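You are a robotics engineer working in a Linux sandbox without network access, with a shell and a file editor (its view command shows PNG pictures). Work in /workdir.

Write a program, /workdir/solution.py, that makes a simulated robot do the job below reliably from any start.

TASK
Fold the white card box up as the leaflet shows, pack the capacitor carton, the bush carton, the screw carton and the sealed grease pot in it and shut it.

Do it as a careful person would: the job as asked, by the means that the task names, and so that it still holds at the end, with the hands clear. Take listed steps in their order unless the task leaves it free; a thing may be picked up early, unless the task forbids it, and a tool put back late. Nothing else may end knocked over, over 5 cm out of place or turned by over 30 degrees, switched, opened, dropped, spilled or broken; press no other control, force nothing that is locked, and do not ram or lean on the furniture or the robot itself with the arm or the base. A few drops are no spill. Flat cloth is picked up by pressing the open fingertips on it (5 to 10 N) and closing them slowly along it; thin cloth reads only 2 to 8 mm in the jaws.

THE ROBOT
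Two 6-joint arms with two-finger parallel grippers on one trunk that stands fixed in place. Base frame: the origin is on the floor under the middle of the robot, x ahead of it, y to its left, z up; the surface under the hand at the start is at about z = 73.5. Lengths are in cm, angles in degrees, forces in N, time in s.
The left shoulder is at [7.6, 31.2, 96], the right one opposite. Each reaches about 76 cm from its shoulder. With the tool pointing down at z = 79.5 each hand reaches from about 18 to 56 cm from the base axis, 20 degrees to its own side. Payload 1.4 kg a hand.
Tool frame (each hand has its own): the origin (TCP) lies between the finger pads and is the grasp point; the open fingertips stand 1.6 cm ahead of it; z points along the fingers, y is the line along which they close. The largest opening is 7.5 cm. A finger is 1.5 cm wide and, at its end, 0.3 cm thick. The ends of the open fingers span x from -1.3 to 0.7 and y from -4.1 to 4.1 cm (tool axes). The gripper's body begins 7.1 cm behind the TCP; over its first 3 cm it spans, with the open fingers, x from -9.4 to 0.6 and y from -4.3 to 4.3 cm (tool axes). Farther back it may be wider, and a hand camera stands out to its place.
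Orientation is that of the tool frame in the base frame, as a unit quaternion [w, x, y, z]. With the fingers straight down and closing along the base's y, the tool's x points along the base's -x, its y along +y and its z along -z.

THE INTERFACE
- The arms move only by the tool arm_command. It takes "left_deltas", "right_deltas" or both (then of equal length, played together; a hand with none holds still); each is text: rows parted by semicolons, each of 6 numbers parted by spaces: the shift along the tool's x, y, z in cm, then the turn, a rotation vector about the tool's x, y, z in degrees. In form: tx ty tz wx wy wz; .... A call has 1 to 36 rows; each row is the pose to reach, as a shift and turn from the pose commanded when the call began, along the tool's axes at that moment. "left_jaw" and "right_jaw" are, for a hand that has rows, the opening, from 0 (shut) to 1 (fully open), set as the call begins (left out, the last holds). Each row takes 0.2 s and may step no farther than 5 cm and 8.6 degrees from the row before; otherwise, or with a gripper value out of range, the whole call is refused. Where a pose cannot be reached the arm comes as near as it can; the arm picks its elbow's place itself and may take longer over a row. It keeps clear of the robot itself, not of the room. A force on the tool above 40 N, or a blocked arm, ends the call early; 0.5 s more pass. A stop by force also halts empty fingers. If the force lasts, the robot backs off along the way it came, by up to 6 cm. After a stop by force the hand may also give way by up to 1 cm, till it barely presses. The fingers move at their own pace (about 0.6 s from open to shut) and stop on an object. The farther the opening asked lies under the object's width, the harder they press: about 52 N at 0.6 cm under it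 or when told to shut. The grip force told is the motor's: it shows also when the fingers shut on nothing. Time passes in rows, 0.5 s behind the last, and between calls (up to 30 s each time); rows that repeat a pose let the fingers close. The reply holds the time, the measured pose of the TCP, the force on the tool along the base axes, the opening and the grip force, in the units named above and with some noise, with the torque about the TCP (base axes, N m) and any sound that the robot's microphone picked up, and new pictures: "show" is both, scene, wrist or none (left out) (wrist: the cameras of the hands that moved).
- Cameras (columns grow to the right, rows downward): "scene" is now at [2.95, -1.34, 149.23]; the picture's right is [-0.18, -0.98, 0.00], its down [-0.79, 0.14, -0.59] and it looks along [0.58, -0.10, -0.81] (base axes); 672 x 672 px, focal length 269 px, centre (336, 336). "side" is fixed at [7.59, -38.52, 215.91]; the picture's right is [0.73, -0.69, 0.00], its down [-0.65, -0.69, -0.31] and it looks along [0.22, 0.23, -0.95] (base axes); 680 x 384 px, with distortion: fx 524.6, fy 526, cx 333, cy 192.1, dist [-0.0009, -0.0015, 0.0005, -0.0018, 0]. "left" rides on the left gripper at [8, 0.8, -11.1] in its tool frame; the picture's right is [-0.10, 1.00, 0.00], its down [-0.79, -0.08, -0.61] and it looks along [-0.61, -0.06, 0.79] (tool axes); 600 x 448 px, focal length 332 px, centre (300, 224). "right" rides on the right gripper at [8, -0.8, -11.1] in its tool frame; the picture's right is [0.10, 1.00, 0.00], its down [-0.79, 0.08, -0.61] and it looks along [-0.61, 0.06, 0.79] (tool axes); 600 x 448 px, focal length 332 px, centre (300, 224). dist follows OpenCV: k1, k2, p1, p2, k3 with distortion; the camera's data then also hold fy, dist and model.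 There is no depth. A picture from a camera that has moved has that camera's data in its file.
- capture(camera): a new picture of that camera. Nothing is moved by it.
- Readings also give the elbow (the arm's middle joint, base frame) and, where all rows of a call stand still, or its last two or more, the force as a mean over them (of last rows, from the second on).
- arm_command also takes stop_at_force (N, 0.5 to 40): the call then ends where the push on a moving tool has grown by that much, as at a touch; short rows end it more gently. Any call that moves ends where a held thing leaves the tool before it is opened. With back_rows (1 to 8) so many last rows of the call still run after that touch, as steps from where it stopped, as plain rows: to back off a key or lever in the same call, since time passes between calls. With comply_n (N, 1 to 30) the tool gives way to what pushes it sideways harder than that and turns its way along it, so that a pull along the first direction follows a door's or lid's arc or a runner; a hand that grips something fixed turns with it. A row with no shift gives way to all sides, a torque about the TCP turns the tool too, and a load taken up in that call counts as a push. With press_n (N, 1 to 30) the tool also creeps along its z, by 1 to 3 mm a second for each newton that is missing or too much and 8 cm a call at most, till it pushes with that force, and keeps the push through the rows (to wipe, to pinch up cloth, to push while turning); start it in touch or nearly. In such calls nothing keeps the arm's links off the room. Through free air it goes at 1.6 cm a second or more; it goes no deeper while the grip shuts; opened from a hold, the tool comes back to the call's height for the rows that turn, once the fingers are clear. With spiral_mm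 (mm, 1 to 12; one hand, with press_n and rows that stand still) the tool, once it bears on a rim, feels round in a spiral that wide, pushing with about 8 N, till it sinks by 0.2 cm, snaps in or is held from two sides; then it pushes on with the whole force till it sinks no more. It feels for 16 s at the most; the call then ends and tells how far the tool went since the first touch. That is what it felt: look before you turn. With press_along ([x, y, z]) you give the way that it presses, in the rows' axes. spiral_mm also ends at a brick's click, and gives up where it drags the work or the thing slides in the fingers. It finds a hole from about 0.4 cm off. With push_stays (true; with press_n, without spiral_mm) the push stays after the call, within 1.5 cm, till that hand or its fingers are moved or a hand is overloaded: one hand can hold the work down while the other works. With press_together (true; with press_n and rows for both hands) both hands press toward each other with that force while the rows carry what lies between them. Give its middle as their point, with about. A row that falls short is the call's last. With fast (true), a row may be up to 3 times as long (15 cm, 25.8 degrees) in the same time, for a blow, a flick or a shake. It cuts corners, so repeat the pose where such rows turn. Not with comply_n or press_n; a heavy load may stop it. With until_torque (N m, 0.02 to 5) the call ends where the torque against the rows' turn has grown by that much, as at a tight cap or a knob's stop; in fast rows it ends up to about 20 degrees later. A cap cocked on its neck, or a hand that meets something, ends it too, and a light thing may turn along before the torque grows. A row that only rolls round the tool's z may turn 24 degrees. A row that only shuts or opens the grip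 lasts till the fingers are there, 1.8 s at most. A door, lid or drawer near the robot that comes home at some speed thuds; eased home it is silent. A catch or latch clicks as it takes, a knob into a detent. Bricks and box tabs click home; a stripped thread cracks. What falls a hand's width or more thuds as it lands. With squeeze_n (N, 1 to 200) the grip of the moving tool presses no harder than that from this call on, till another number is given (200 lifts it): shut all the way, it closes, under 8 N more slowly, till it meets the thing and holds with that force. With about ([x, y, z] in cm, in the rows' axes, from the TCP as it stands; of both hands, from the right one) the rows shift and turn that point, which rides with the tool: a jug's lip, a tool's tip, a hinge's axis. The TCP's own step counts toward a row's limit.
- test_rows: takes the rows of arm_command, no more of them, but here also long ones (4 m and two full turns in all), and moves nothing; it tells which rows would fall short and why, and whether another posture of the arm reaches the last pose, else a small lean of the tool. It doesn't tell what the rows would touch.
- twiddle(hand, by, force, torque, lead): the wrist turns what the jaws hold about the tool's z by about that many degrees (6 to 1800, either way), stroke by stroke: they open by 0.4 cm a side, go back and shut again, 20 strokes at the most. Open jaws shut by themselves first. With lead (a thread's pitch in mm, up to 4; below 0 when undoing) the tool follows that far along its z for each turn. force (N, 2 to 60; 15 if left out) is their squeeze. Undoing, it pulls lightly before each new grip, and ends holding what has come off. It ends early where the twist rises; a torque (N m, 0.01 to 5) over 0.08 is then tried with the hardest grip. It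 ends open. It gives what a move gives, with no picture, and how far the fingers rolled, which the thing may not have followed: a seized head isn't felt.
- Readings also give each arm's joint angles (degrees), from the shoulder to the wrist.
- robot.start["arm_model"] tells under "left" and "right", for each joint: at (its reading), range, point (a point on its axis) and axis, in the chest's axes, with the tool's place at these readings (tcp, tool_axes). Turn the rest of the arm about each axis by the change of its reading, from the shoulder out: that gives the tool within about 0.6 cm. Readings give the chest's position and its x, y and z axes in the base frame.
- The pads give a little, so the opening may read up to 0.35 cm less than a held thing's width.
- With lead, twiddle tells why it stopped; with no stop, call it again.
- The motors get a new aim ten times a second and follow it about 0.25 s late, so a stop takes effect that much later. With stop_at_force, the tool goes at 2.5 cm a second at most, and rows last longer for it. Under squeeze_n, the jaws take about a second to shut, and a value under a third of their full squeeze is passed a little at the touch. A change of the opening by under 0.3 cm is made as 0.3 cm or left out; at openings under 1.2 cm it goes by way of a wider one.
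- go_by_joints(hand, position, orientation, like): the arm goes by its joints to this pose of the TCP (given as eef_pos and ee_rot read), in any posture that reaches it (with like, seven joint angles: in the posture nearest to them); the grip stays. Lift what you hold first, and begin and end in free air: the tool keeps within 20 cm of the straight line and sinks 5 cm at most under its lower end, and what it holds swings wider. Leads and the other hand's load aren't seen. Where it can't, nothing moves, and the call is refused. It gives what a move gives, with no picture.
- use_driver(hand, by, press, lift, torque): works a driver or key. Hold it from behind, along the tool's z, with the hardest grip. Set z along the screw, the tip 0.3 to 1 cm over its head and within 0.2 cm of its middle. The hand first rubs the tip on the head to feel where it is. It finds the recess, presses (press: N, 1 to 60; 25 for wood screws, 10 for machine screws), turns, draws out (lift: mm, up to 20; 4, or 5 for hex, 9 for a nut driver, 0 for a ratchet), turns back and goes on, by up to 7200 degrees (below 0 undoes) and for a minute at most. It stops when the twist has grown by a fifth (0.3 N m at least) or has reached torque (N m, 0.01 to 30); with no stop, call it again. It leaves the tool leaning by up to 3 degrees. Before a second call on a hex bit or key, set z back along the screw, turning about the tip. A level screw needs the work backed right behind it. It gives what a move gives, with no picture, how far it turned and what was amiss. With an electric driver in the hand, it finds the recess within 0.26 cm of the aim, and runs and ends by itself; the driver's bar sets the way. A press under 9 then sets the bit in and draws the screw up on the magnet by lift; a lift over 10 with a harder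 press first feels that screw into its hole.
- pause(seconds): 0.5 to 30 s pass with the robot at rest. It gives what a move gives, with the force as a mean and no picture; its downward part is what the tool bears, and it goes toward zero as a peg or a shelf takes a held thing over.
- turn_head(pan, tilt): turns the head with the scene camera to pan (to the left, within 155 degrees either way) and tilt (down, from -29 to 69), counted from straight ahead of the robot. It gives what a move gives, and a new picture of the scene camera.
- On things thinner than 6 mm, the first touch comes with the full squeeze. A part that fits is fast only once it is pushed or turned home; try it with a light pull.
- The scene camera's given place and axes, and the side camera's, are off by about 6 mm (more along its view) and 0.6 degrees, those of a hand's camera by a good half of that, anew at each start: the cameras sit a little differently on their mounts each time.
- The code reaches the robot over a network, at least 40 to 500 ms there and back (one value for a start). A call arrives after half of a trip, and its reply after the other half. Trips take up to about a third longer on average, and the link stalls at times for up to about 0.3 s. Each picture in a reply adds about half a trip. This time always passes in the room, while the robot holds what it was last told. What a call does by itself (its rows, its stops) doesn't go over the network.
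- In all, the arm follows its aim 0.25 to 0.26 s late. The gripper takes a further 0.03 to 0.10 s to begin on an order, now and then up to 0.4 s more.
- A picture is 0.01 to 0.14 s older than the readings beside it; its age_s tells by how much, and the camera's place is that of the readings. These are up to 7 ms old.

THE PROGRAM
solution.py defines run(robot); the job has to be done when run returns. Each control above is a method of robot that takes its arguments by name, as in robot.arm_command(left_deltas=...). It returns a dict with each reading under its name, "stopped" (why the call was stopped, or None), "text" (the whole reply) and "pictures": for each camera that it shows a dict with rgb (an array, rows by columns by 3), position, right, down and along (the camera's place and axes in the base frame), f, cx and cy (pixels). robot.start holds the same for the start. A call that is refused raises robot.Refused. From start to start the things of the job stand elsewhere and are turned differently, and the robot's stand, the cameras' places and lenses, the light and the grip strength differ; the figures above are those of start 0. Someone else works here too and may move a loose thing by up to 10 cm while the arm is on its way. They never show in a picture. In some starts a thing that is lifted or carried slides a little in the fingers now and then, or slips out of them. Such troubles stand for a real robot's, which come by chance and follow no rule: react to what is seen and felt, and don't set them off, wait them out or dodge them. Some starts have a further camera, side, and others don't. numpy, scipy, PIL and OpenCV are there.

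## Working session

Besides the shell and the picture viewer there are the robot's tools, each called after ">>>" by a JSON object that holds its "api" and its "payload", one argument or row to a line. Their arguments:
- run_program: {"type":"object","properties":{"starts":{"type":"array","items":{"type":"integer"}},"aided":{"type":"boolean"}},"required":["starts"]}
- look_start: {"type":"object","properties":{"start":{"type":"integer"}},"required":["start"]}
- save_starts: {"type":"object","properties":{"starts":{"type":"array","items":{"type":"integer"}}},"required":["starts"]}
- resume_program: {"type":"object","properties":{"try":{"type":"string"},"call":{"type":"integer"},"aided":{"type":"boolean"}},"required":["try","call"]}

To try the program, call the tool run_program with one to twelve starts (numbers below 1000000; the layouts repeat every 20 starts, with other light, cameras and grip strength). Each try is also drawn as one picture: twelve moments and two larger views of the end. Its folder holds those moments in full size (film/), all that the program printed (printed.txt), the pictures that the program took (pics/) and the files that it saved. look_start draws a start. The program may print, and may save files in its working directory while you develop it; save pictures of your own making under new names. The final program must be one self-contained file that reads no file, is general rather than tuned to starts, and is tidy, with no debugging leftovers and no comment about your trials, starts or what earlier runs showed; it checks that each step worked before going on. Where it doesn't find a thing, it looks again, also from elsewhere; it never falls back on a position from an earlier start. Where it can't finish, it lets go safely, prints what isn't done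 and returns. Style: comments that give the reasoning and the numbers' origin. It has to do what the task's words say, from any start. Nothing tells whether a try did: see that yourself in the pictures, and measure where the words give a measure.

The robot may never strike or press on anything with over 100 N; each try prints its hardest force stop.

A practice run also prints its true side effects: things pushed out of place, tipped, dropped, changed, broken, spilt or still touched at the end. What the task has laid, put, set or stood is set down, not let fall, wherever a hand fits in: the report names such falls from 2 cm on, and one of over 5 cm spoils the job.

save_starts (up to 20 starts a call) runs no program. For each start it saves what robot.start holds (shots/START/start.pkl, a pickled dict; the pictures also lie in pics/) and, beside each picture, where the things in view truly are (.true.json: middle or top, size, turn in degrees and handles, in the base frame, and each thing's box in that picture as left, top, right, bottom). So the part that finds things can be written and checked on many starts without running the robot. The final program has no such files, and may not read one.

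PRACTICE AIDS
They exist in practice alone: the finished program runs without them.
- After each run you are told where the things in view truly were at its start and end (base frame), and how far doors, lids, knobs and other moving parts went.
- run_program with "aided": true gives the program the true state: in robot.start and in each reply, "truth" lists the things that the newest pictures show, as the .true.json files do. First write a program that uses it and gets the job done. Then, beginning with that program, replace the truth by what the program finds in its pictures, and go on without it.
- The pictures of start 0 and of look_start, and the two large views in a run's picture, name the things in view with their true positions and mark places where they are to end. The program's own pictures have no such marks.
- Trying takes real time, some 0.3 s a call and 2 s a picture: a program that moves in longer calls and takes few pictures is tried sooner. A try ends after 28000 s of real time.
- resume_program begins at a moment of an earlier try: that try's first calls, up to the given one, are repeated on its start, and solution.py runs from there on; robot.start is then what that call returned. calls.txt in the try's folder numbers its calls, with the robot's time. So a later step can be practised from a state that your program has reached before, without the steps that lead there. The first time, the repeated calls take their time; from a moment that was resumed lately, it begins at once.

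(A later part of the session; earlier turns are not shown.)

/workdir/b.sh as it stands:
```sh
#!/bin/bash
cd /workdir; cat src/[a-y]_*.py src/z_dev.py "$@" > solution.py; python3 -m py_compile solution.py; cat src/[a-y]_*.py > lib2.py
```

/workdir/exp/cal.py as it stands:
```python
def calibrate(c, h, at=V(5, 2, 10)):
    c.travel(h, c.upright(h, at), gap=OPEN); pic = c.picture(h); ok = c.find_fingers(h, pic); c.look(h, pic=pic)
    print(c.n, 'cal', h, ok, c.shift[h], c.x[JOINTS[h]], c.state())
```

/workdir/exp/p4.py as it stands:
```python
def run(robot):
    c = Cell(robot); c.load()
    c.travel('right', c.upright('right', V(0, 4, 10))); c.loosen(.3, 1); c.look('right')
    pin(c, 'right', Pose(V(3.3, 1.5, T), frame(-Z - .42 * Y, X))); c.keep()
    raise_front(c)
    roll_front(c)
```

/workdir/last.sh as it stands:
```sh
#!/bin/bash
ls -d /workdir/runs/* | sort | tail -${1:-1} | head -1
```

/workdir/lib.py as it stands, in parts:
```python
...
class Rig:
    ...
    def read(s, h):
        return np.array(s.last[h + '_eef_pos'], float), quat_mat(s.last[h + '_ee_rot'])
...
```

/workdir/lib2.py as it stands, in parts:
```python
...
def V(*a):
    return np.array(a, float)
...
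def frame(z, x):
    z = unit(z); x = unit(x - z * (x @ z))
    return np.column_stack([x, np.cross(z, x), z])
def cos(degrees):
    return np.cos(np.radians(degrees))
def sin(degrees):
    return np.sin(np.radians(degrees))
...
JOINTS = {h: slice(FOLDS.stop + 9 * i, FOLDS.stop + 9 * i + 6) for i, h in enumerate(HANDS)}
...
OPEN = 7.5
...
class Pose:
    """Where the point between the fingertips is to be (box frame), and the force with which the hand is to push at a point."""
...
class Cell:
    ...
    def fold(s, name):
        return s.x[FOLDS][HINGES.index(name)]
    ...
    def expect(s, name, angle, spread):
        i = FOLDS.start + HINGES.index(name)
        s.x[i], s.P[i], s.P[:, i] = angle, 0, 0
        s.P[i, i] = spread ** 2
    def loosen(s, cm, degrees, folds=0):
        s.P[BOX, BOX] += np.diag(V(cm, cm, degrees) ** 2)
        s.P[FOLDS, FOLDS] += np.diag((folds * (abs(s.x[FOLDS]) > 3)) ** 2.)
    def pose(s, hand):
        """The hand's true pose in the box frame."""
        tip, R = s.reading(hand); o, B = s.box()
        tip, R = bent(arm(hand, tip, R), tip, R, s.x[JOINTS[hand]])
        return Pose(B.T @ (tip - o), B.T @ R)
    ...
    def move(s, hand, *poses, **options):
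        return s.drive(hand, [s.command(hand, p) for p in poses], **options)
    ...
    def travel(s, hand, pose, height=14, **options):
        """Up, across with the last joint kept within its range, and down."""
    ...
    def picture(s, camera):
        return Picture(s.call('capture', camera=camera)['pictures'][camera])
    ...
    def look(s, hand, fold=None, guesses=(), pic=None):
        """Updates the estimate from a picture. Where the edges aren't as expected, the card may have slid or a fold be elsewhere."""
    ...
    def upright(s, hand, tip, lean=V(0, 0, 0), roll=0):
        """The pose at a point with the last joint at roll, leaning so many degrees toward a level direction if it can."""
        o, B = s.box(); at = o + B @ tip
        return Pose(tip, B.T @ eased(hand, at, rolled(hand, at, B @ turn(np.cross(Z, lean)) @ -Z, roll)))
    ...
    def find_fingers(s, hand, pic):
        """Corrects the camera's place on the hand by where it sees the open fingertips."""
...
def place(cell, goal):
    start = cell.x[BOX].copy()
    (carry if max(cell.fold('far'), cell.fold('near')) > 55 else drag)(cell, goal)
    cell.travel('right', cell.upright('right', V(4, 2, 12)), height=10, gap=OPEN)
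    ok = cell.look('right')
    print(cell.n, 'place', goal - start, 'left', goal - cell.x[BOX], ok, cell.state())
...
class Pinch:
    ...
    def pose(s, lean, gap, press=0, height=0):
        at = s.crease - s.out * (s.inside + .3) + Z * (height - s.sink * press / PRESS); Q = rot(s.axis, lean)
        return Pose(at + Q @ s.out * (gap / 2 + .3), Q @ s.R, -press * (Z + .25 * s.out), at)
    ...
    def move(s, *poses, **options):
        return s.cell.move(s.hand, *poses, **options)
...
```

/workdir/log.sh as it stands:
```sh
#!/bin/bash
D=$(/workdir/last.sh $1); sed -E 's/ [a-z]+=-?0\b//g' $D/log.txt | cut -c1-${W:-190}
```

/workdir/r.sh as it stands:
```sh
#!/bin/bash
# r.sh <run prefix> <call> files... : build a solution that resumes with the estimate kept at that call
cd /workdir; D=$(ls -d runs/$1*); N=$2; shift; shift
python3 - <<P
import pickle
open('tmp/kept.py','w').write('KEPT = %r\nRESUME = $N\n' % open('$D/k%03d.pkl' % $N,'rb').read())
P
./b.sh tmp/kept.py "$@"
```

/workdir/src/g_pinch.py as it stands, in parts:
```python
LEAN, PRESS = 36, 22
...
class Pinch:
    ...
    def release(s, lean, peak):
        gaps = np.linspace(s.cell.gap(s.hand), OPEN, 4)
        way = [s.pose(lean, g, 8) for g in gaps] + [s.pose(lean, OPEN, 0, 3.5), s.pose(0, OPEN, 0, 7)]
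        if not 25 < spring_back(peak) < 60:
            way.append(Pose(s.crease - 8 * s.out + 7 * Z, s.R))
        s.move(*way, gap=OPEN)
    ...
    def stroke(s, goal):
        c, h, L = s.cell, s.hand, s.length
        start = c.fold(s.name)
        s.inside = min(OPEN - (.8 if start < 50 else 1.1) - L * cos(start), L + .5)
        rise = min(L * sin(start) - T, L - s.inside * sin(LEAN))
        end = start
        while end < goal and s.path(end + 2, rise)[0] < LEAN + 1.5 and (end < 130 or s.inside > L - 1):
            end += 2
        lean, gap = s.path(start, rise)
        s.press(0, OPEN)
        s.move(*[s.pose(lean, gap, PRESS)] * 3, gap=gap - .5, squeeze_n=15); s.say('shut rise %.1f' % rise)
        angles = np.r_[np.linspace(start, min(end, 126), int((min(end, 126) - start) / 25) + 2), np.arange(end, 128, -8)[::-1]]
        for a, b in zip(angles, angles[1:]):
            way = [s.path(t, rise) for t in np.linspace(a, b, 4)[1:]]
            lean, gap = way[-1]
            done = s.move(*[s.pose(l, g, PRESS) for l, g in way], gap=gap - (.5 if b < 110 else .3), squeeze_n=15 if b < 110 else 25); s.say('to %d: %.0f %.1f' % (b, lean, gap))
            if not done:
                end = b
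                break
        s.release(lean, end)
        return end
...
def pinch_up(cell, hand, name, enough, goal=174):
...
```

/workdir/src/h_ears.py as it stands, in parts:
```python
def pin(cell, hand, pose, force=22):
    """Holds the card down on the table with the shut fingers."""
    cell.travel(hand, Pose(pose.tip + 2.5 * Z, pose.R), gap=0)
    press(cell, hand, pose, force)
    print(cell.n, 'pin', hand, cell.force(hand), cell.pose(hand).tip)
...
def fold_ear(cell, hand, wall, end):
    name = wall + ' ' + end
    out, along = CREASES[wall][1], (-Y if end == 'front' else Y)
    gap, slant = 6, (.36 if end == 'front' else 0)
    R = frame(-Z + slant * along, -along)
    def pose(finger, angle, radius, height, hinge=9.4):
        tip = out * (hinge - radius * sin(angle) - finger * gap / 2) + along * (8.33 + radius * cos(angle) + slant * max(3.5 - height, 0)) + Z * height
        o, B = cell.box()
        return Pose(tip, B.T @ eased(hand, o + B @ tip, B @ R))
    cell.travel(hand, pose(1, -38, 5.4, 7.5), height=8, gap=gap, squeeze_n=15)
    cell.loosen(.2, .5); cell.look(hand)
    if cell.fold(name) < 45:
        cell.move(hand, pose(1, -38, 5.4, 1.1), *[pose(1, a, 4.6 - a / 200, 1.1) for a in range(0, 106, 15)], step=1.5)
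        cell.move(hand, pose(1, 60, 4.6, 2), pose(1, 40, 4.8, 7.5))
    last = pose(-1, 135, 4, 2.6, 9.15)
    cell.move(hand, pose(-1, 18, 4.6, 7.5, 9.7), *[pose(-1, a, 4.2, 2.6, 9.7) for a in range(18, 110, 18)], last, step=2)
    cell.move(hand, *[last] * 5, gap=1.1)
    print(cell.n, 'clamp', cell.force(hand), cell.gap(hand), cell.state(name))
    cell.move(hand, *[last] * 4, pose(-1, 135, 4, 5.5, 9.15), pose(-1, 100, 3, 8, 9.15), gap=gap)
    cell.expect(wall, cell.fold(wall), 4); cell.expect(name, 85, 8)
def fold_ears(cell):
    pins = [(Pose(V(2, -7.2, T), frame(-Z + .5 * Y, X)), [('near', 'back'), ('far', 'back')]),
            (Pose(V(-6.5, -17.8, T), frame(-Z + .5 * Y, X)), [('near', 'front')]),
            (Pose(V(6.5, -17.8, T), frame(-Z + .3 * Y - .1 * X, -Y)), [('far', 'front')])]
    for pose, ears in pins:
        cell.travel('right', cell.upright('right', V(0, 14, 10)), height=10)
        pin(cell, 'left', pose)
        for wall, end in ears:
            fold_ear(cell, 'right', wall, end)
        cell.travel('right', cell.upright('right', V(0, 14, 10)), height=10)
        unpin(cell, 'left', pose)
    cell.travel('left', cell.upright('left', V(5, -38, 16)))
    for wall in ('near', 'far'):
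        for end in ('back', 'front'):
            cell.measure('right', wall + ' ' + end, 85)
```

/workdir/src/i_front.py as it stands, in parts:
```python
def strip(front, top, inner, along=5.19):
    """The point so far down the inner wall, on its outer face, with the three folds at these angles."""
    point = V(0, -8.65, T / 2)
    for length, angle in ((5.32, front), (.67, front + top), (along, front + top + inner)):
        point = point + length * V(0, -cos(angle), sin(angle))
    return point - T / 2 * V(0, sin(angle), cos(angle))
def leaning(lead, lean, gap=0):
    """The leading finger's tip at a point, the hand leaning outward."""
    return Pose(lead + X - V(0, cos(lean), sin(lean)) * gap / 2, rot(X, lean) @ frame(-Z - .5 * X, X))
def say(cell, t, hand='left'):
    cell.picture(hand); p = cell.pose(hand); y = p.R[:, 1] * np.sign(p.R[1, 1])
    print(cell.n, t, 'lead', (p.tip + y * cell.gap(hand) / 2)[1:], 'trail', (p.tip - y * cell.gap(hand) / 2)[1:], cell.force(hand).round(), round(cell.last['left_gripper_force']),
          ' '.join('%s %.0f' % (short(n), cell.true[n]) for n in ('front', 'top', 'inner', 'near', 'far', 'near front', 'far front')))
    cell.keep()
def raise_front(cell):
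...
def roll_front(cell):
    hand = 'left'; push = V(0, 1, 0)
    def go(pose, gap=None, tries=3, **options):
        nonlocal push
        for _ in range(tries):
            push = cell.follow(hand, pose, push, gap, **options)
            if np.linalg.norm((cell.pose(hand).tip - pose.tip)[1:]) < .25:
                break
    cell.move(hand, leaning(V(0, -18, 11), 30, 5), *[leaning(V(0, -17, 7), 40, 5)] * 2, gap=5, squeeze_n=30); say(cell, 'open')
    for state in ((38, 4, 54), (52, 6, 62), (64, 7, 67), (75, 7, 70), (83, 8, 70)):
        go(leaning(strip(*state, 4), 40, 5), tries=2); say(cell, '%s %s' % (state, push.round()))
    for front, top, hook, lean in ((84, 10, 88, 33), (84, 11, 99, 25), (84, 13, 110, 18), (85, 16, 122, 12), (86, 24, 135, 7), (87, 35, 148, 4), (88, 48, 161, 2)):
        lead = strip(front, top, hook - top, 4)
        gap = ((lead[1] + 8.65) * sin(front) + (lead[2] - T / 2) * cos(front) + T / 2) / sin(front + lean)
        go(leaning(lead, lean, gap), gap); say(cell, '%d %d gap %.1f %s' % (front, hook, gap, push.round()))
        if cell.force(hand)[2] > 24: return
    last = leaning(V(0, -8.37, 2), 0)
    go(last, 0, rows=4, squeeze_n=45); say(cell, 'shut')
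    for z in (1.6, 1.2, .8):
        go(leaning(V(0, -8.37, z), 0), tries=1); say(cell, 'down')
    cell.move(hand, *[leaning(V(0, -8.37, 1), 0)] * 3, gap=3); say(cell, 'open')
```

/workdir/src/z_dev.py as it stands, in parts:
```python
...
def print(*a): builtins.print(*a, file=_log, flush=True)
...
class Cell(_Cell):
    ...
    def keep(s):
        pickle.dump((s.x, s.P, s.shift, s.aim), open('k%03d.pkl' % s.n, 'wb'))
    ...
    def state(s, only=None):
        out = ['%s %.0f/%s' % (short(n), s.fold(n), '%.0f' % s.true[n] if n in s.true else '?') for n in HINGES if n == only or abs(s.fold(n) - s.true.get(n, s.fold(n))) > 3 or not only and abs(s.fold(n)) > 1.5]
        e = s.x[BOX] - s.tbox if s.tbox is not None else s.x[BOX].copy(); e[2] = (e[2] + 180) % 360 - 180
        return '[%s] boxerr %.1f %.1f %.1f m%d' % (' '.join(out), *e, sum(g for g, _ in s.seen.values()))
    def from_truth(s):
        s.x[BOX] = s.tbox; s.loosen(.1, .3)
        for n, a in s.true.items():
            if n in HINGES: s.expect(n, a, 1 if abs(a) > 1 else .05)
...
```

>>> {"api": "resume_program", "payload": {
  "try": "054_start5",
  "call": 264,
  "aided": true
}}

```text
start 5: the program ran to its end; ended at 556 s after 78 calls; force stops 0; side effects: kitbox is still touched; kitbox front is still touched; kitbox inner is still touched; picture: runs/056_start5/film.png
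truly, at the start (base frame, cm): white card box middle [41.6, -18.5, 73.6], turned -171.0 degrees; capacitor carton middle [58.9, 30.7, 75.8], turned -7.0 degrees; white card box inside top [41.6, -18.7, 73.8], turned -171.0 degrees; bush carton middle [65.2, 24.0, 75.7], turned -7.0 degrees; screw carton middle [57.6, 19.8, 75.6], turned -7.0 degrees; sealed grease pot middle [64.0, 14.0, 75.7], turned -7.0 degrees; white card box right front ear middle [28.1, -9.2, 73.6], turned to -0.0 degrees (shut 90.0, open 0.0); white card box front wall middle [39.8, -7.3, 73.6], turned to -0.0 degrees (shut 90.0, open 0.0); white card box wall top middle [39.3, -4.4, 73.6], turned to -0.0 degrees (shut 90.0, open 0.0); white card box inner wall middle [38.9, -1.5, 73.6], turned to -0.0 degrees (shut 90.0, open 0.0); white card box right side middle [29.9, -20.4, 73.6], turned to 0.0 degrees (shut 90.0, open 0.0); white card box left front ear middle [51.4, -5.6, 73.6], turned to -0.0 degrees (shut 90.0, open 0.0); white card box left side middle [53.2, -16.7, 73.6], turned to 0.0 degrees (shut 90.0, open 0.0); white card box right back ear middle [31.7, -31.5, 73.6], turned to 0.0 degrees (shut 90.0, open 0.0); white card box back wall middle [43.3, -29.7, 73.6], turned to -0.0 degrees (shut 90.0, open 0.0); white card box left back ear middle [55.0, -27.8, 73.6], turned to 0.0 degrees (shut 90.0, open 0.0)
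truly, at the end (base frame, cm): white card box middle [43.5, -20.5, 73.6], turned -171.0 degrees; capacitor carton middle [58.9, 30.7, 75.8], turned -7.0 degrees; white card box inside top [43.5, -20.6, 73.8], turned -171.0 degrees; bush carton middle [65.2, 24.0, 75.7], turned -7.0 degrees; screw carton middle [57.6, 19.8, 75.6], turned -7.0 degrees; sealed grease pot middle [64.0, 14.0, 75.7], turned -7.0 degrees; white card box inner wall middle [42.4, -13.5, 77.1], turned to 107.8 degrees (shut 90.0, open 0.0); white card box front wall middle [42.2, -11.8, 76.3], turned to 88.6 degrees (shut 90.0, open 0.0); white card box wall top middle [42.2, -12.0, 79.2], turned to 45.6 degrees (shut 90.0, open 0.0); white card box right front ear middle [36.0, -13.2, 76.4], turned to 89.5 degrees (shut 90.0, open 0.0); white card box right back ear middle [38.5, -29.7, 76.4], turned to 89.5 degrees (shut 90.0, open 0.0); white card box right side middle [34.3, -21.9, 76.3], turned to 87.6 degrees (shut 90.0, open 0.0); white card box left front ear middle [48.5, -11.3, 76.4], turned to 89.5 degrees (shut 90.0, open 0.0); white card box back wall middle [45.2, -31.7, 73.7], turned to 0.0 degrees (shut 90.0, open 0.0); white card box left back ear middle [51.0, -27.8, 76.4], turned to 89.0 degrees (shut 90.0, open 0.0); white card box left side middle [52.6, -19.1, 76.3], turned to 87.6 degrees (shut 90.0, open 0.0)
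truly, parts that move: white card box right front ear turns from 90 (shut) to 0 (open) degrees: -0 at the start, -0 to 100.7 on the way, 89.5 at the end; white card box front wall turns from 90 (shut) to 0 (open) degrees: -0 at the start, -0 to 92.5 on the way, 88.6 at the end; white card box wall top turns from 90 (shut) to 0 (open) degrees: -0 at the start, -0.8 to 59 on the way, 45.6 at the end; white card box inner wall turns from 90 (shut) to 0 (open) degrees: -0 at the start, -0 to 124.5 on the way, 107.8 at the end; white card box right side turns from 90 (shut) to 0 (open) degrees: 0 at the start, 0 to 87.8 on the way, 87.6 at the end; white card box left front ear turns from 90 (shut) to 0 (open) degrees: -0 at the start, -0 to 111.6 on the way, 89.5 at the end; white card box left side turns from 90 (shut) to 0 (open) degrees: 0 at the start, 0 to 87.8 on the way, 87.6 at the end; white card box right back ear turns from 90 (shut) to 0 (open) degrees: 0 at the start, 0 to 89.6 on the way, 89.5 at the end
```

```bash
cd /workdir; W=190 ./log.sh | tail -n +9
```

```text
291 let go lead [-12.77  11.62] trail [-15.78  11.37] [-0. -0. -3.] 0 front 32 top 2 inner 48 near 75 far 83 nf 91 ff 92
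293 open lead [-17.01   6.94] trail [-20.89   3.72] [0. 1. 1.] 0 front 32 top 2 inner 48 near 75 far 83 nf 91 ff 92
296 (38, 4, 54) [-0.  1. -1.] lead [-13.09   7.87] trail [-16.94   4.62] [ 3. -5.  3.] 0 front 43 top 3 inner 55 near 75 far 83 nf 91 ff 92
298 (52, 6, 62) [-0.  1. -1.] lead [-10.53   8.51] trail [-14.38   5.27] [ 2. -4.  2.] 0 front 56 top 4 inner 63 near 75 far 83 nf 91 ff 92
300 (64, 7, 67) [-0.  1. -1.] lead [-8.38  8.36] trail [-12.24   5.12] [ 2. -3.  2.] 0 front 68 top 5 inner 69 near 75 far 83 nf 91 ff 92
302 (75, 7, 70) [-0.  1. -1.] lead [-6.66  8.09] trail [-10.51   4.84] [ 2. -4.  1.] 0 front 77 top 6 inner 73 near 75 far 83 nf 91 ff 92
304 (83, 8, 70) [-0.  1. -1.] lead [-5.52  7.73] trail [-9.36  4.47] [ 2. -5.  3.] 0 front 85 top 6 inner 74 near 75 far 83 nf 91 ff 92
308 84 88 gap 4.8 [ 0.  0. -3.] lead [-5.11  7.01] trail [-9.06  4.38] [ 1. -2.  2.] 1 front 91 top 6 inner 77 near 76 far 83 nf 97 ff 98
312 84 99 gap 4.5 [-0. -1. -5.] lead [-5.07  6.16] trail [-9.09  4.24] [ 1. -1.  6.] 0 front 92 top 8 inner 88 near 78 far 83 nf 100 ff 110
316 84 110 gap 4.2 [-0. -1. -7.] lead [-5.14  5.61] trail [-9.1   4.29] [ 1. -4. 13.] 1 front 92 top 11 inner 94 near 79 far 83 nf 101 ff 108
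320 85 122 gap 3.8 [ -0.  -1. -11.] lead [-5.51  4.89] trail [-9.28  4.11] [ 2. -6. 22.] 4 front 91 top 10 inner 105 near 82 far 83 nf 98 ff 100
324 86 135 gap 3.3 [-1.  1. -9.] lead [-5.84  3.05] trail [-9.2   2.66] [-1.  1.  6.] 2 front 90 top 19 inner 138 near 85 far 85 nf 90 ff 90
326 87 148 gap 2.8 [-1.  1. -9.] lead [-6.32  2.75] trail [-9.19  2.56] [ 2. -5. 12.] 10 front 90 top 25 inner 145 near 85 far 86 nf 90 ff 90
330 88 161 gap 2.1 [-1.  2. -8.] lead [-6.94  1.82] trail [-9.06  1.76] [ 3. -5.  6.] 4 front 90 top 38 inner 161 near 87 far 87 nf 90 ff 90
334 shut lead [-8.12  1.56] trail [-8.95  1.57] [ 3. -8.  3.] 44 front 90 top 58 inner 179 near 88 far 88 nf 90 ff 90
336 down lead [-8.13  1.51] trail [-8.96  1.52] [-0. -1.  6.] 43 front 90 top 58 inner 179 near 88 far 88 nf 90 ff 90
338 down lead [-8.18  1.45] trail [-9.01  1.45] [-1.  3. 10.] 43 front 90 top 59 inner 179 near 88 far 88 nf 90 ff 90
340 down lead [-8.14  1.35] trail [-8.97  1.36] [  5. -10.  13.] 43 front 90 top 59 inner 179 near 88 far 88 nf 90 ff 90
342 open lead [-6.17  1.15] trail [-9.23  1.07] [  5. -10.   0.] 2 front 89 top 46 inner 153 near 88 far 88 nf 90 ff 90
```

```bash
cd /workdir
python3 - <<'E'
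s=open('/workdir/src/i_front.py').read()
a=s.index('    for state in ((38')
s=s[:a]+'''    for state in ((38, 4, 54), (52, 6, 62), (64, 7, 67), (76, 7, 71)):
        go(leaning(strip(*state, 4.1), 40, 5), tries=2)
    say(cell, '%s %s' % (state, push.round()))
    for front, top, hook, lean, clear in ((80, 9, 88, 33, .2), (81, 11, 100, 25, .3), (82, 13, 112, 18, .3), (84, 16, 124, 12, .2), (86, 24, 137, 7, 0), (88, 42, 158, 2, 0)):
        lead = strip(front, top, hook - top, 4.1)
        gap = ((lead[1] + 8.65) * sin(front) + (lead[2] - T / 2) * cos(front) + T / 2) / sin(front + lean) + clear
        go(leaning(lead, lean, gap), gap); say(cell, '%d %d gap %.1f %s' % (front, hook, gap, push.round()))
        if cell.force(hand)[2] > 24: return
    last = leaning(V(0, -8.37, 2.2), 0)
    go(last, 0, rows=4, squeeze_n=45); say(cell, 'shut')
    cell.move(hand, last, last, gap=0, squeeze_n=22); say(cell, 'light')
    for z in (2, 1.7, 1.4, 1.1):
        p = leaning(V(0, -8.37, z), 0); cell.move(hand, *[Pose(p.tip, p.R, -Z * 18)] * 2); say(cell, 'down')
        if cell.force(hand)[2] > 30: break
    p = cell.pose(hand); cell.move(hand, p, p, gap=0, squeeze_n=14); say(cell, 'rest')
    ridge = Pose(V(-6.5, -8.2, 6), frame(-Z - .3 * Y + .15 * X, -Y))
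    cell.move('right', Pose(V(3.3, 1.5, 2), cell.pose('right').R), step=1)
    cell.travel('right', Pose(ridge.tip + V(0, 1, 2.5), ridge.R), height=9); say(cell, 'over')
    cell.move('right', Pose(ridge.tip + Z, ridge.R), Pose(ridge.tip, ridge.R, -4 * Z), step=.6)
    for force in (12, 18, 24, 30):
        cell.move('right', *[Pose(ridge.tip - Z * force / 60, ridge.R, -Z * force)] * 2); print(cell.pose('right').tip, cell.force('right')); say(cell, 'press')
        if cell.force('right')[2] > 30: break
    cell.move('right', Pose(ridge.tip + 3 * Z, ridge.R)); say(cell, 'off')
    cell.move(hand, p, p, p, gap=3); say(cell, 'open')
'''
open('/workdir/src/i_front.py','w').write(s)
E
./r.sh 054 264 exp/cal.py exp/p4.py
```

```text
(no output)
```

>>> {"api": "resume_program", "payload": {
  "try": "054_start5",
  "call": 264,
  "aided": true
}}

```text
start 5: the program ran to its end; ended at 537 s after 49 calls; force stops 0; side effects: kitbox is still touched; kitbox front is still touched; kitbox inner is still touched; picture: runs/057_start5/film.png
truly, at the start (base frame, cm): white card box middle [41.6, -18.5, 73.6], turned -171.0 degrees; capacitor carton middle [58.9, 30.7, 75.8], turned -7.0 degrees; white card box inside top [41.6, -18.7, 73.8], turned -171.0 degrees; bush carton middle [65.2, 24.0, 75.7], turned -7.0 degrees; screw carton middle [57.6, 19.8, 75.6], turned -7.0 degrees; sealed grease pot middle [64.0, 14.0, 75.7], turned -7.0 degrees; white card box right front ear middle [28.1, -9.2, 73.6], turned to -0.0 degrees (shut 90.0, open 0.0); white card box front wall middle [39.8, -7.3, 73.6], turned to -0.0 degrees (shut 90.0, open 0.0); white card box wall top middle [39.3, -4.4, 73.6], turned to -0.0 degrees (shut 90.0, open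 0.0); white card box inner wall middle [38.9, -1.5, 73.6], turned to -0.0 degrees (shut 90.0, open 0.0); white card box right side middle [29.9, -20.4, 73.6], turned to 0.0 degrees (shut 90.0, open 0.0); white card box left front ear middle [51.4, -5.6, 73.6], turned to -0.0 degrees (shut 90.0, open 0.0); white card box left side middle [53.2, -16.7, 73.6], turned to 0.0 degrees (shut 90.0, open 0.0); white card box right back ear middle [31.7, -31.5, 73.6], turned to 0.0 degrees (shut 90.0, open 0.0); white card box back wall middle [43.3, -29.7, 73.6], turned to -0.0 degrees (shut 90.0, open 0.0); white card box left back ear middle [55.0, -27.8, 73.6], turned to 0.0 degrees (shut 90.0, open 0.0)
truly, at the end (base frame, cm): white card box middle [43.5, -20.5, 73.6], turned -171.0 degrees; capacitor carton middle [58.9, 30.7, 75.8], turned -7.0 degrees; white card box inside top [43.5, -20.7, 73.8], turned -171.0 degrees; bush carton middle [65.2, 24.0, 75.7], turned -7.0 degrees; screw carton middle [57.6, 19.8, 75.6], turned -7.0 degrees; sealed grease pot middle [64.0, 14.0, 75.7], turned -7.0 degrees; white card box inner wall middle [42.6, -15.0, 79.3], turned to 84.9 degrees (shut 90.0, open 0.0); white card box wall top middle [42.2, -12.3, 79.3], turned to 9.5 degrees (shut 90.0, open 0.0); white card box front wall middle [42.2, -12.1, 76.3], turned to 93.2 degrees (shut 90.0, open 0.0); white card box right front ear middle [35.6, -14.3, 76.7], turned to 108.9 degrees (shut 90.0, open 0.0); white card box right back ear middle [38.2, -29.8, 76.7], turned to 89.5 degrees (shut 90.0, open 0.0); white card box right side middle [34.0, -22.0, 76.3], turned to 80.6 degrees (shut 90.0, open 0.0); white card box back wall middle [45.2, -31.7, 73.7], turned to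 0.0 degrees (shut 90.0, open 0.0); white card box left front ear middle [49.2, -12.4, 76.7], turned to 113.4 degrees (shut 90.0, open 0.0); white card box left back ear middle [51.4, -27.8, 76.7], turned to 89.0 degrees (shut 90.0, open 0.0); white card box left side middle [52.9, -19.0, 76.3], turned to 80.9 degrees (shut 90.0, open 0.0)
truly, parts that move: white card box right front ear turns from 90 (shut) to 0 (open) degrees: -0 at the start, -0 to 109.1 on the way, 108.9 at the end; white card box front wall turns from 90 (shut) to 0 (open) degrees: -0 at the start, -0 to 94 on the way, 93.2 at the end; white card box wall top turns from 90 (shut) to 0 (open) degrees: -0 at the start, -0.4 to 10.8 on the way, 9.5 at the end; white card box inner wall turns from 90 (shut) to 0 (open) degrees: -0 at the start, -0 to 84.9 on the way, 84.9 at the end; white card box right side turns from 90 (shut) to 0 (open) degrees: 0 at the start, 0 to 80.6 on the way, 80.6 at the end; white card box left front ear turns from 90 (shut) to 0 (open) degrees: -0 at the start, -0 to 120.7 on the way, 113.4 at the end; white card box left side turns from 90 (shut) to 0 (open) degrees: 0 at the start, 0 to 83.3 on the way, 80.9 at the end; white card box right back ear turns from 90 (shut) to 0 (open) degrees: 0 at the start, 0 to 89.6 on the way, 89.5 at the end
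```

```bash
cd /workdir; W=190 ./log.sh | tail -n +11
```

```text
298 (76, 7, 71) [-0.  1. -1.] lead [-6.39  8.06] trail [-10.23   4.79] [-0. -3.  1.] 0 front 76 top 7 inner 78 near 75 far 83 nf 91 ff 92
301 80 88 gap 4.9 [ 0.  1. -2.] lead [-5.42  7.27] trail [-9.6   4.46] [-1.  1.  2.] 0 front 82 top 7 inner 84 near 75 far 83 nf 91 ff 92
305 81 100 gap 4.8 [ 1. -2. -4.] lead [-5.06  6.44] trail [-9.31  4.33] [ 2. -5.  4.] 2 front 89 top 7 inner 87 near 76 far 83 nf 101 ff 92
309 82 112 gap 4.5 [ 1. -4. -7.] lead [-5.06  5.58] trail [-9.3   4.08] [ 1. -0. 13.] 2 front 94 top 11 inner 91 near 79 far 80 nf 109 ff 114
313 84 124 gap 4.0 [  1.  -4. -11.] lead [-5.48  4.93] trail [-9.57  4.04] [ 3. -3. 26.] 9 front 93 top 10 inner 94 near 81 far 81 nf 109 ff 113
```

```bash
cd /workdir
python3 - <<'E'
s=open('/workdir/src/h_ears.py').read()
a=s.index('    if cell.fold(name) < 45:'); b=s.index('def fold_ears')
s=s[:a]+'''    if cell.fold(name) < 45:
        peak = 132 if end == 'front' else 105
        cell.move(hand, pose(1, -38, 5.4, 1.1), *[pose(1, a, 4.6 - a / 200, 1.1) for a in np.linspace(0, peak, 10)], step=1.5)
        cell.picture(hand); print(cell.n, 'swept', cell.force(hand), cell.state(name))
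        cell.move(hand, pose(1, 90, 4.4, 1.5), pose(1, 50, 4.6, 2), pose(1, 40, 4.8, 7.5))
    if end == 'back':
        last = pose(-1, 135, 4, 2.6, 9.15)
        cell.move(hand, pose(-1, 18, 4.6, 7.5, 9.7), *[pose(-1, a, 4.2, 2.6, 9.7) for a in range(18, 110, 18)], last, step=2)
        cell.move(hand, *[last] * 5, gap=1.1)
        cell.move(hand, *[last] * 4, pose(-1, 135, 4, 5.5, 9.15), pose(-1, 100, 3, 8, 9.15), gap=gap)
    cell.expect(wall, cell.fold(wall), 4); cell.expect(name, 70 if end == 'front' else 88, 8)
'''+s[b:].replace("wall + ' ' + end, 85)","wall + ' ' + end, cell.fold(wall + ' ' + end))")
open('/workdir/src/h_ears.py','w').write(s)
s=open('/workdir/src/g_pinch.py').read()
a=s.index("            done = s.move(*[s.pose(l, g, PRESS)"); b=s.index("        s.release(lean, end)")
s=s[:a]+'''            if b > 128:
                s.sink += np.clip((27 - c.force(h)[2]) * .025, -.2, .25)
            for _ in range(2):
                done = s.move(*[s.pose(l, g, PRESS) for l, g in way], gap=gap - (.5 if b < 110 else .3), squeeze_n=15 if b < 110 else 25)
                if b > 120: print(c.n, 'to', b, '%.1f %.1f sink %.2f' % (gap, c.gap(h), s.sink), c.force(h).round(), round(c.last[h + '_gripper_force']))
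                if done or 'left the tool' not in (c.last['stopped'] or ''):
                    break
                way = way[-1:] * 3
            if not done:
                end = b
                break
'''+s[b:]
open('/workdir/src/g_pinch.py','w').write(s)
s=open('/workdir/src/i_front.py').read()
s=s.replace("((80, 9, 88, 33, .2), (81, 11, 100, 25, .3), (82, 13, 112, 18, .3), (84, 16, 124, 12, .2)","((81, 9, 88, 33, .2), (83, 11, 100, 25, .3), (84, 13, 112, 18, .3), (85, 16, 124, 12, .2)")
open('/workdir/src/i_front.py','w').write(s)
E
cat > exp/cal.py <<'E'
def calibrate(c, h, at=V(5, 2, 10)):
    for roll in (0, 40, -40):
        c.travel(h, c.upright(h, at, roll=roll), gap=OPEN); pic = c.picture(h); ok = c.find_fingers(h, pic); c.look(h, pic=pic)
        print(c.n, 'cal', h, ok, c.shift[h], c.x[JOINTS[h]], c.state())
        if ok: break
E
cat > exp/p4.py <<'E'
def run(robot):
    c = Cell(robot); c.from_truth(); c.allow = 3; c.x[2] %= 360
    calibrate(c, 'right')
    place(c, V(42.5, -20, c.x[2]))
    pinch_up(c, 'right', 'far', 84, 152)
    place(c, V(44, -18, 165))
    pinch_up(c, 'right', 'near', 84, 152)
    place(c, V(42, -20, 180)); c.keep()
    c.travel('right', c.upright('right', V(0, 25, 12)))
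    calibrate(c, 'left', V(3, -6, 10))
    fold_ears(c); print(c.state())
    pinch_up(c, 'right', 'inner', 46, 120)
    c.travel('right', c.upright('right', V(0, 4, 10))); c.loosen(.3, 1); c.look('right')
    pin(c, 'right', Pose(V(3.3, 1.5, T), frame(-Z - .42 * Y, X))); c.keep()
    raise_front(c)
    roll_front(c)
E
./b.sh exp/cal.py exp/p4.py
```

```text
(no output)
```

>>> {"api": "run_program", "payload": {
  "starts": [5,1,8],
  "aided": true
}}

```text
start 5: the program crashed; ended at 274 s after 175 calls; force stops 0; side effects: none; picture: runs/058_start5/film.png
truly, at the start (base frame, cm): white card box middle [41.6, -18.5, 73.6], turned -171.0 degrees; capacitor carton middle [58.9, 30.7, 75.8], turned -7.0 degrees; white card box inside top [41.6, -18.7, 73.8], turned -171.0 degrees; bush carton middle [65.2, 24.0, 75.7], turned -7.0 degrees; screw carton middle [57.6, 19.8, 75.6], turned -7.0 degrees; sealed grease pot middle [64.0, 14.0, 75.7], turned -7.0 degrees; white card box right front ear middle [28.1, -9.2, 73.6], turned to -0.0 degrees (shut 90.0, open 0.0); white card box front wall middle [39.8, -7.3, 73.6], turned to -0.0 degrees (shut 90.0, open 0.0); white card box wall top middle [39.3, -4.4, 73.6], turned to -0.0 degrees (shut 90.0, open 0.0); white card box inner wall middle [38.9, -1.5, 73.6], turned to -0.0 degrees (shut 90.0, open 0.0); white card box right side middle [29.9, -20.4, 73.6], turned to 0.0 degrees (shut 90.0, open 0.0); white card box left front ear middle [51.4, -5.6, 73.6], turned to -0.0 degrees (shut 90.0, open 0.0); white card box left side middle [53.2, -16.7, 73.6], turned to 0.0 degrees (shut 90.0, open 0.0); white card box right back ear middle [31.7, -31.5, 73.6], turned to 0.0 degrees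 (shut 90.0, open 0.0); white card box back wall middle [43.3, -29.7, 73.6], turned to -0.0 degrees (shut 90.0, open 0.0); white card box left back ear middle [55.0, -27.8, 73.6], turned to 0.0 degrees (shut 90.0, open 0.0)
truly, at the end (base frame, cm): white card box middle [45.0, -18.5, 73.7], turned 164.0 degrees; capacitor carton middle [58.9, 30.7, 75.8], turned -7.0 degrees; white card box inside top [44.9, -18.7, 73.8], turned 164.0 degrees; bush carton middle [65.2, 24.0, 75.7], turned -7.0 degrees; screw carton middle [57.6, 19.8, 75.6], turned -7.0 degrees; sealed grease pot middle [64.0, 14.0, 75.7], turned -7.0 degrees; white card box right side middle [35.9, -15.9, 76.3], turned to 82.7 degrees (shut 90.0, open 0.0); white card box left side middle [54.1, -21.1, 76.3], turned to 83.7 degrees (shut 90.0, open 0.0); white card box back wall middle [41.9, -29.4, 73.6], turned to -0.0 degrees (shut 90.0, open 0.0); white card box front wall middle [48.1, -7.6, 73.7], turned to 0.0 degrees (shut 90.0, open 0.0); white card box right back ear middle [32.6, -26.7, 76.3], turned to -4.4 degrees (shut 90.0, open 0.0); white card box right front ear middle [38.7, -5.1, 76.3], turned to -4.4 degrees (shut 90.0, open 0.0); white card box wall top middle [48.9, -4.8, 73.7], turned to -0.0 degrees (shut 90.0, open 0.0); white card box left back ear middle [51.3, -32.0, 76.3], turned to -5.8 degrees (shut 90.0, open 0.0); white card box left front ear middle [57.4, -10.4, 76.3], turned to -5.7 degrees (shut 90.0, open 0.0); white card box inner wall middle [49.7, -1.9, 73.7], turned to -0.0 degrees (shut 90.0, open 0.0)
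truly, parts that move: white card box right front ear turns from 90 (shut) to 0 (open) degrees: -0 at the start, -17.2 to 0.6 on the way, -4.4 at the end; white card box front wall turns from 90 (shut) to 0 (open) degrees: -0 at the start, -0 to 0.1 on the way, 0 at the end; white card box wall top turns from 90 (shut) to 0 (open) degrees: -0 at the start, -0 to -0 on the way, -0 at the end; white card box inner wall turns from 90 (shut) to 0 (open) degrees: -0 at the start, -0 to -0 on the way, -0 at the end; white card box right side turns from 90 (shut) to 0 (open) degrees: 0 at the start, 0 to 142.7 on the way, 82.7 at the end; white card box left front ear turns from 90 (shut) to 0 (open) degrees: -0 at the start, -23.8 to -0 on the way, -5.7 at the end; white card box left side turns from 90 (shut) to 0 (open) degrees: 0 at the start, 0 to 146.9 on the way, 83.7 at the end; white card box right back ear turns from 90 (shut) to 0 (open) degrees: 0 at the start, -17.1 to 0.6 on the way, -4.4 at the end
Traceback (most recent call last):
  File "solution.py", line 769, in run
    pinch_up(c, 'right', 'near', 84, 152)
    ~~~~~~~~^^^^^^^^^^^^^^^^^^^^^^^^^^^^^
  File "solution.py", line 594, in pinch_up
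    raise Trouble('the %s panel does not stay up' % name)
<run_path>.Trouble: the near panel does not stay up

start 1: the program crashed; ended at 286 s after 185 calls; force stops 0; side effects: none; picture: runs/058_start1/film.png
truly, at the start (base frame, cm): white card box middle [37.6, -16.0, 73.6], turned 172.0 degrees; capacitor carton middle [46.7, 17.5, 75.8], turned -127.0 degrees; white card box inside top [37.5, -16.1, 73.8], turned 172.0 degrees; bush carton middle [37.7, 15.5, 75.7], turned -127.0 degrees; screw carton middle [38.0, 24.1, 75.6], turned -127.0 degrees; sealed grease pot middle [29.8, 21.5, 75.7], turned -127.0 degrees; white card box right side middle [25.9, -14.3, 73.6], turned to -0.0 degrees (shut 90.0, open 0.0); white card box right front ear middle [27.4, -3.2, 73.6], turned to -0.0 degrees (shut 90.0, open 0.0); white card box front wall middle [39.1, -4.8, 73.6], turned to -0.0 degrees (shut 90.0, open 0.0); white card box wall top middle [39.6, -1.8, 73.6], turned to -0.0 degrees (shut 90.0, open 0.0); white card box inner wall middle [40.0, 1.1, 73.6], turned to -0.0 degrees (shut 90.0, open 0.0); white card box right back ear middle [24.3, -25.5, 73.6], turned to 0.0 degrees (shut 90.0, open 0.0); spares board middle [38.6, 19.2, 74.1], turned -127.0 degrees; white card box back wall middle [36.0, -27.2, 73.6], turned to -0.0 degrees (shut 90.0, open 0.0); white card box left side middle [49.3, -17.6, 73.6], turned to 0.0 degrees (shut 90.0, open 0.0); white card box left front ear middle [50.8, -6.5, 73.6], turned to -0.0 degrees (shut 90.0, open 0.0)
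truly, at the end (base frame, cm): white card box middle [46.5, -18.2, 73.7], turned 165.0 degrees; capacitor carton middle [46.7, 17.5, 75.8], turned -127.0 degrees; white card box inside top [46.4, -18.4, 73.8], turned 165.0 degrees; bush carton middle [37.7, 15.5, 75.7], turned -127.0 degrees; screw carton middle [38.0, 24.1, 75.6], turned -127.0 degrees; sealed grease pot middle [29.8, 21.5, 75.7], turned -127.0 degrees; white card box right side middle [37.5, -15.7, 76.3], turned to 86.1 degrees (shut 90.0, open 0.0); white card box left side middle [55.5, -20.7, 76.3], turned to 84.7 degrees (shut 90.0, open 0.0); white card box back wall middle [43.4, -29.1, 73.6], turned to -0.0 degrees (shut 90.0, open 0.0); white card box front wall middle [49.5, -7.3, 73.7], turned to 0.0 degrees (shut 90.0, open 0.0); white card box right back ear middle [34.0, -26.4, 76.3], turned to -9.0 degrees (shut 90.0, open 0.0); white card box right front ear middle [40.0, -4.8, 76.3], turned to -9.0 degrees (shut 90.0, open 0.0); white card box wall top middle [50.3, -4.4, 73.7], turned to -0.0 degrees (shut 90.0, open 0.0); white card box left back ear middle [52.9, -31.6, 76.3], turned to -7.6 degrees (shut 90.0, open 0.0); white card box left front ear middle [58.9, -10.0, 76.3], turned to -7.5 degrees (shut 90.0, open 0.0); white card box inner wall middle [51.0, -1.6, 73.7], turned to -0.0 degrees (shut 90.0, open 0.0)
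truly, parts that move: white card box right side turns from 90 (shut) to 0 (open) degrees: -0 at the start, -0 to 148.4 on the way, 86.1 at the end; white card box right front ear turns from 90 (shut) to 0 (open) degrees: -0 at the start, -28.4 to 1 on the way, -9 at the end; white card box front wall turns from 90 (shut) to 0 (open) degrees: -0 at the start, -0 to 0.1 on the way, 0 at the end; white card box wall top turns from 90 (shut) to 0 (open) degrees: -0 at the start, -0 to -0 on the way, -0 at the end; white card box inner wall turns from 90 (shut) to 0 (open) degrees: -0 at the start, -0 to -0 on the way, -0 at the end; white card box right back ear turns from 90 (shut) to 0 (open) degrees: 0 at the start, -28.5 to 1.1 on the way, -9 at the end; white card box back wall turns from 90 (shut) to 0 (open) degrees: -0 at the start, -0 to 0.1 on the way, -0 at the end; white card box left side turns from 90 (shut) to 0 (open) degrees: 0 at the start, 0 to 144.4 on the way, 84.7 at the end
Traceback (most recent call last):
  File "solution.py", line 769, in run
    pinch_up(c, 'right', 'near', 84, 152)
    ~~~~~~~~^^^^^^^^^^^^^^^^^^^^^^^^^^^^^
  File "solution.py", line 594, in pinch_up
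    raise Trouble('the %s panel does not stay up' % name)
<run_path>.Trouble: the near panel does not stay up

start 8: the program crashed; ended at 264 s after 169 calls; force stops 0; side effects: none; picture: runs/058_start8/film.png
truly, at the start (base frame, cm): white card box middle [40.6, -18.4, 73.6], turned -178.0 degrees; capacitor carton middle [55.3, 15.7, 75.8], turned -123.0 degrees; white card box inside top [40.6, -18.6, 73.8], turned -178.0 degrees; bush carton middle [46.4, 13.2, 75.7], turned -123.0 degrees; screw carton middle [46.1, 21.8, 75.6], turned -123.0 degrees; sealed grease pot middle [38.1, 18.7, 75.7], turned -123.0 degrees; white card box right front ear middle [28.4, -7.6, 73.6], turned to -0.0 degrees (shut 90.0, open 0.0); white card box right side middle [28.8, -18.9, 73.6], turned to -0.0 degrees (shut 90.0, open 0.0); white card box front wall middle [40.2, -7.1, 73.6], turned to -0.0 degrees (shut 90.0, open 0.0); white card box wall top middle [40.1, -4.1, 73.6], turned to -0.0 degrees (shut 90.0, open 0.0); white card box inner wall middle [40.0, -1.2, 73.6], turned to -0.0 degrees (shut 90.0, open 0.0); white card box right back ear middle [29.2, -30.1, 73.6], turned to 0.0 degrees (shut 90.0, open 0.0); white card box back wall middle [41.0, -29.8, 73.6], turned to -0.0 degrees (shut 90.0, open 0.0); white card box left front ear middle [52.0, -6.8, 73.6], turned to -0.0 degrees (shut 90.0, open 0.0); white card box left side middle [52.4, -18.0, 73.6], turned to 0.0 degrees (shut 90.0, open 0.0); white card box right lid wing middle [30.6, -41.3, 73.6], turned to 0.0 degrees (shut 90.0, open 0.0)
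truly, at the end (base frame, cm): white card box middle [44.9, -18.5, 73.7], turned 164.0 degrees; capacitor carton middle [55.3, 15.7, 75.8], turned -123.0 degrees; white card box inside top [44.8, -18.7, 73.8], turned 164.0 degrees; bush carton middle [46.4, 13.2, 75.7], turned -123.0 degrees; screw carton middle [46.1, 21.8, 75.6], turned -123.0 degrees; sealed grease pot middle [38.1, 18.7, 75.7], turned -123.0 degrees; white card box right side middle [35.8, -15.9, 76.3], turned to 83.6 degrees (shut 90.0, open 0.0); white card box left side middle [54.0, -21.1, 76.3], turned to 83.4 degrees (shut 90.0, open 0.0); white card box back wall middle [41.8, -29.4, 73.7], turned to -0.0 degrees (shut 90.0, open 0.0); white card box front wall middle [48.0, -7.6, 73.7], turned to 0.0 degrees (shut 90.0, open 0.0); white card box right back ear middle [32.4, -26.7, 76.3], turned to -5.6 degrees (shut 90.0, open 0.0); white card box right front ear middle [38.6, -5.0, 76.3], turned to -5.6 degrees (shut 90.0, open 0.0); white card box wall top middle [48.8, -4.7, 73.7], turned to -0.0 degrees (shut 90.0, open 0.0); white card box left back ear middle [51.2, -32.0, 76.2], turned to -5.9 degrees (shut 90.0, open 0.0); white card box left front ear middle [57.3, -10.3, 76.2], turned to -5.9 degrees (shut 90.0, open 0.0); white card box inner wall middle [49.6, -1.9, 73.7], turned to 0.0 degrees (shut 90.0, open 0.0)
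truly, parts that move: white card box right front ear turns from 90 (shut) to 0 (open) degrees: -0 at the start, -23.9 to 1 on the way, -5.6 at the end; white card box right side turns from 90 (shut) to 0 (open) degrees: -0 at the start, -0 to 145.3 on the way, 83.6 at the end; white card box front wall turns from 90 (shut) to 0 (open) degrees: -0 at the start, -0 to 0.2 on the way, 0 at the end; white card box wall top turns from 90 (shut) to 0 (open) degrees: -0 at the start, -0 to -0 on the way, -0 at the end; white card box inner wall turns from 90 (shut) to 0 (open) degrees: -0 at the start, -0 to -0 on the way, 0 at the end; white card box right back ear turns from 90 (shut) to 0 (open) degrees: 0 at the start, -23.8 to 1 on the way, -5.6 at the end; white card box back wall turns from 90 (shut) to 0 (open) degrees: -0 at the start, -0.2 to 0.1 on the way, -0 at the end; white card box left front ear turns from 90 (shut) to 0 (open) degrees: -0 at the start, -24.3 to -0 on the way, -5.9 at the end
Traceback (most recent call last):
  File "solution.py", line 769, in run
    pinch_up(c, 'right', 'near', 84, 152)
    ~~~~~~~~^^^^^^^^^^^^^^^^^^^^^^^^^^^^^
  File "solution.py", line 594, in pinch_up
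    raise Trouble('the %s panel does not stay up' % name)
<run_path>.Trouble: the near panel does not stay up
```

```bash
cd /workdir; ls -d runs/05[89]* runs/06*; cat last.sh; W=150 ./log.sh 058 | grep -v " ok +"
```

```text
runs/058_start1
runs/058_start5
runs/058_start8
#!/bin/bash
ls -d /workdir/runs/* | sort | tail -${1:-1} | head -1ls: cannot access 'runs/06*': No such file or directory
sed: can't read /workdir/runs/003_start7/log.txt: No such file or directory
```

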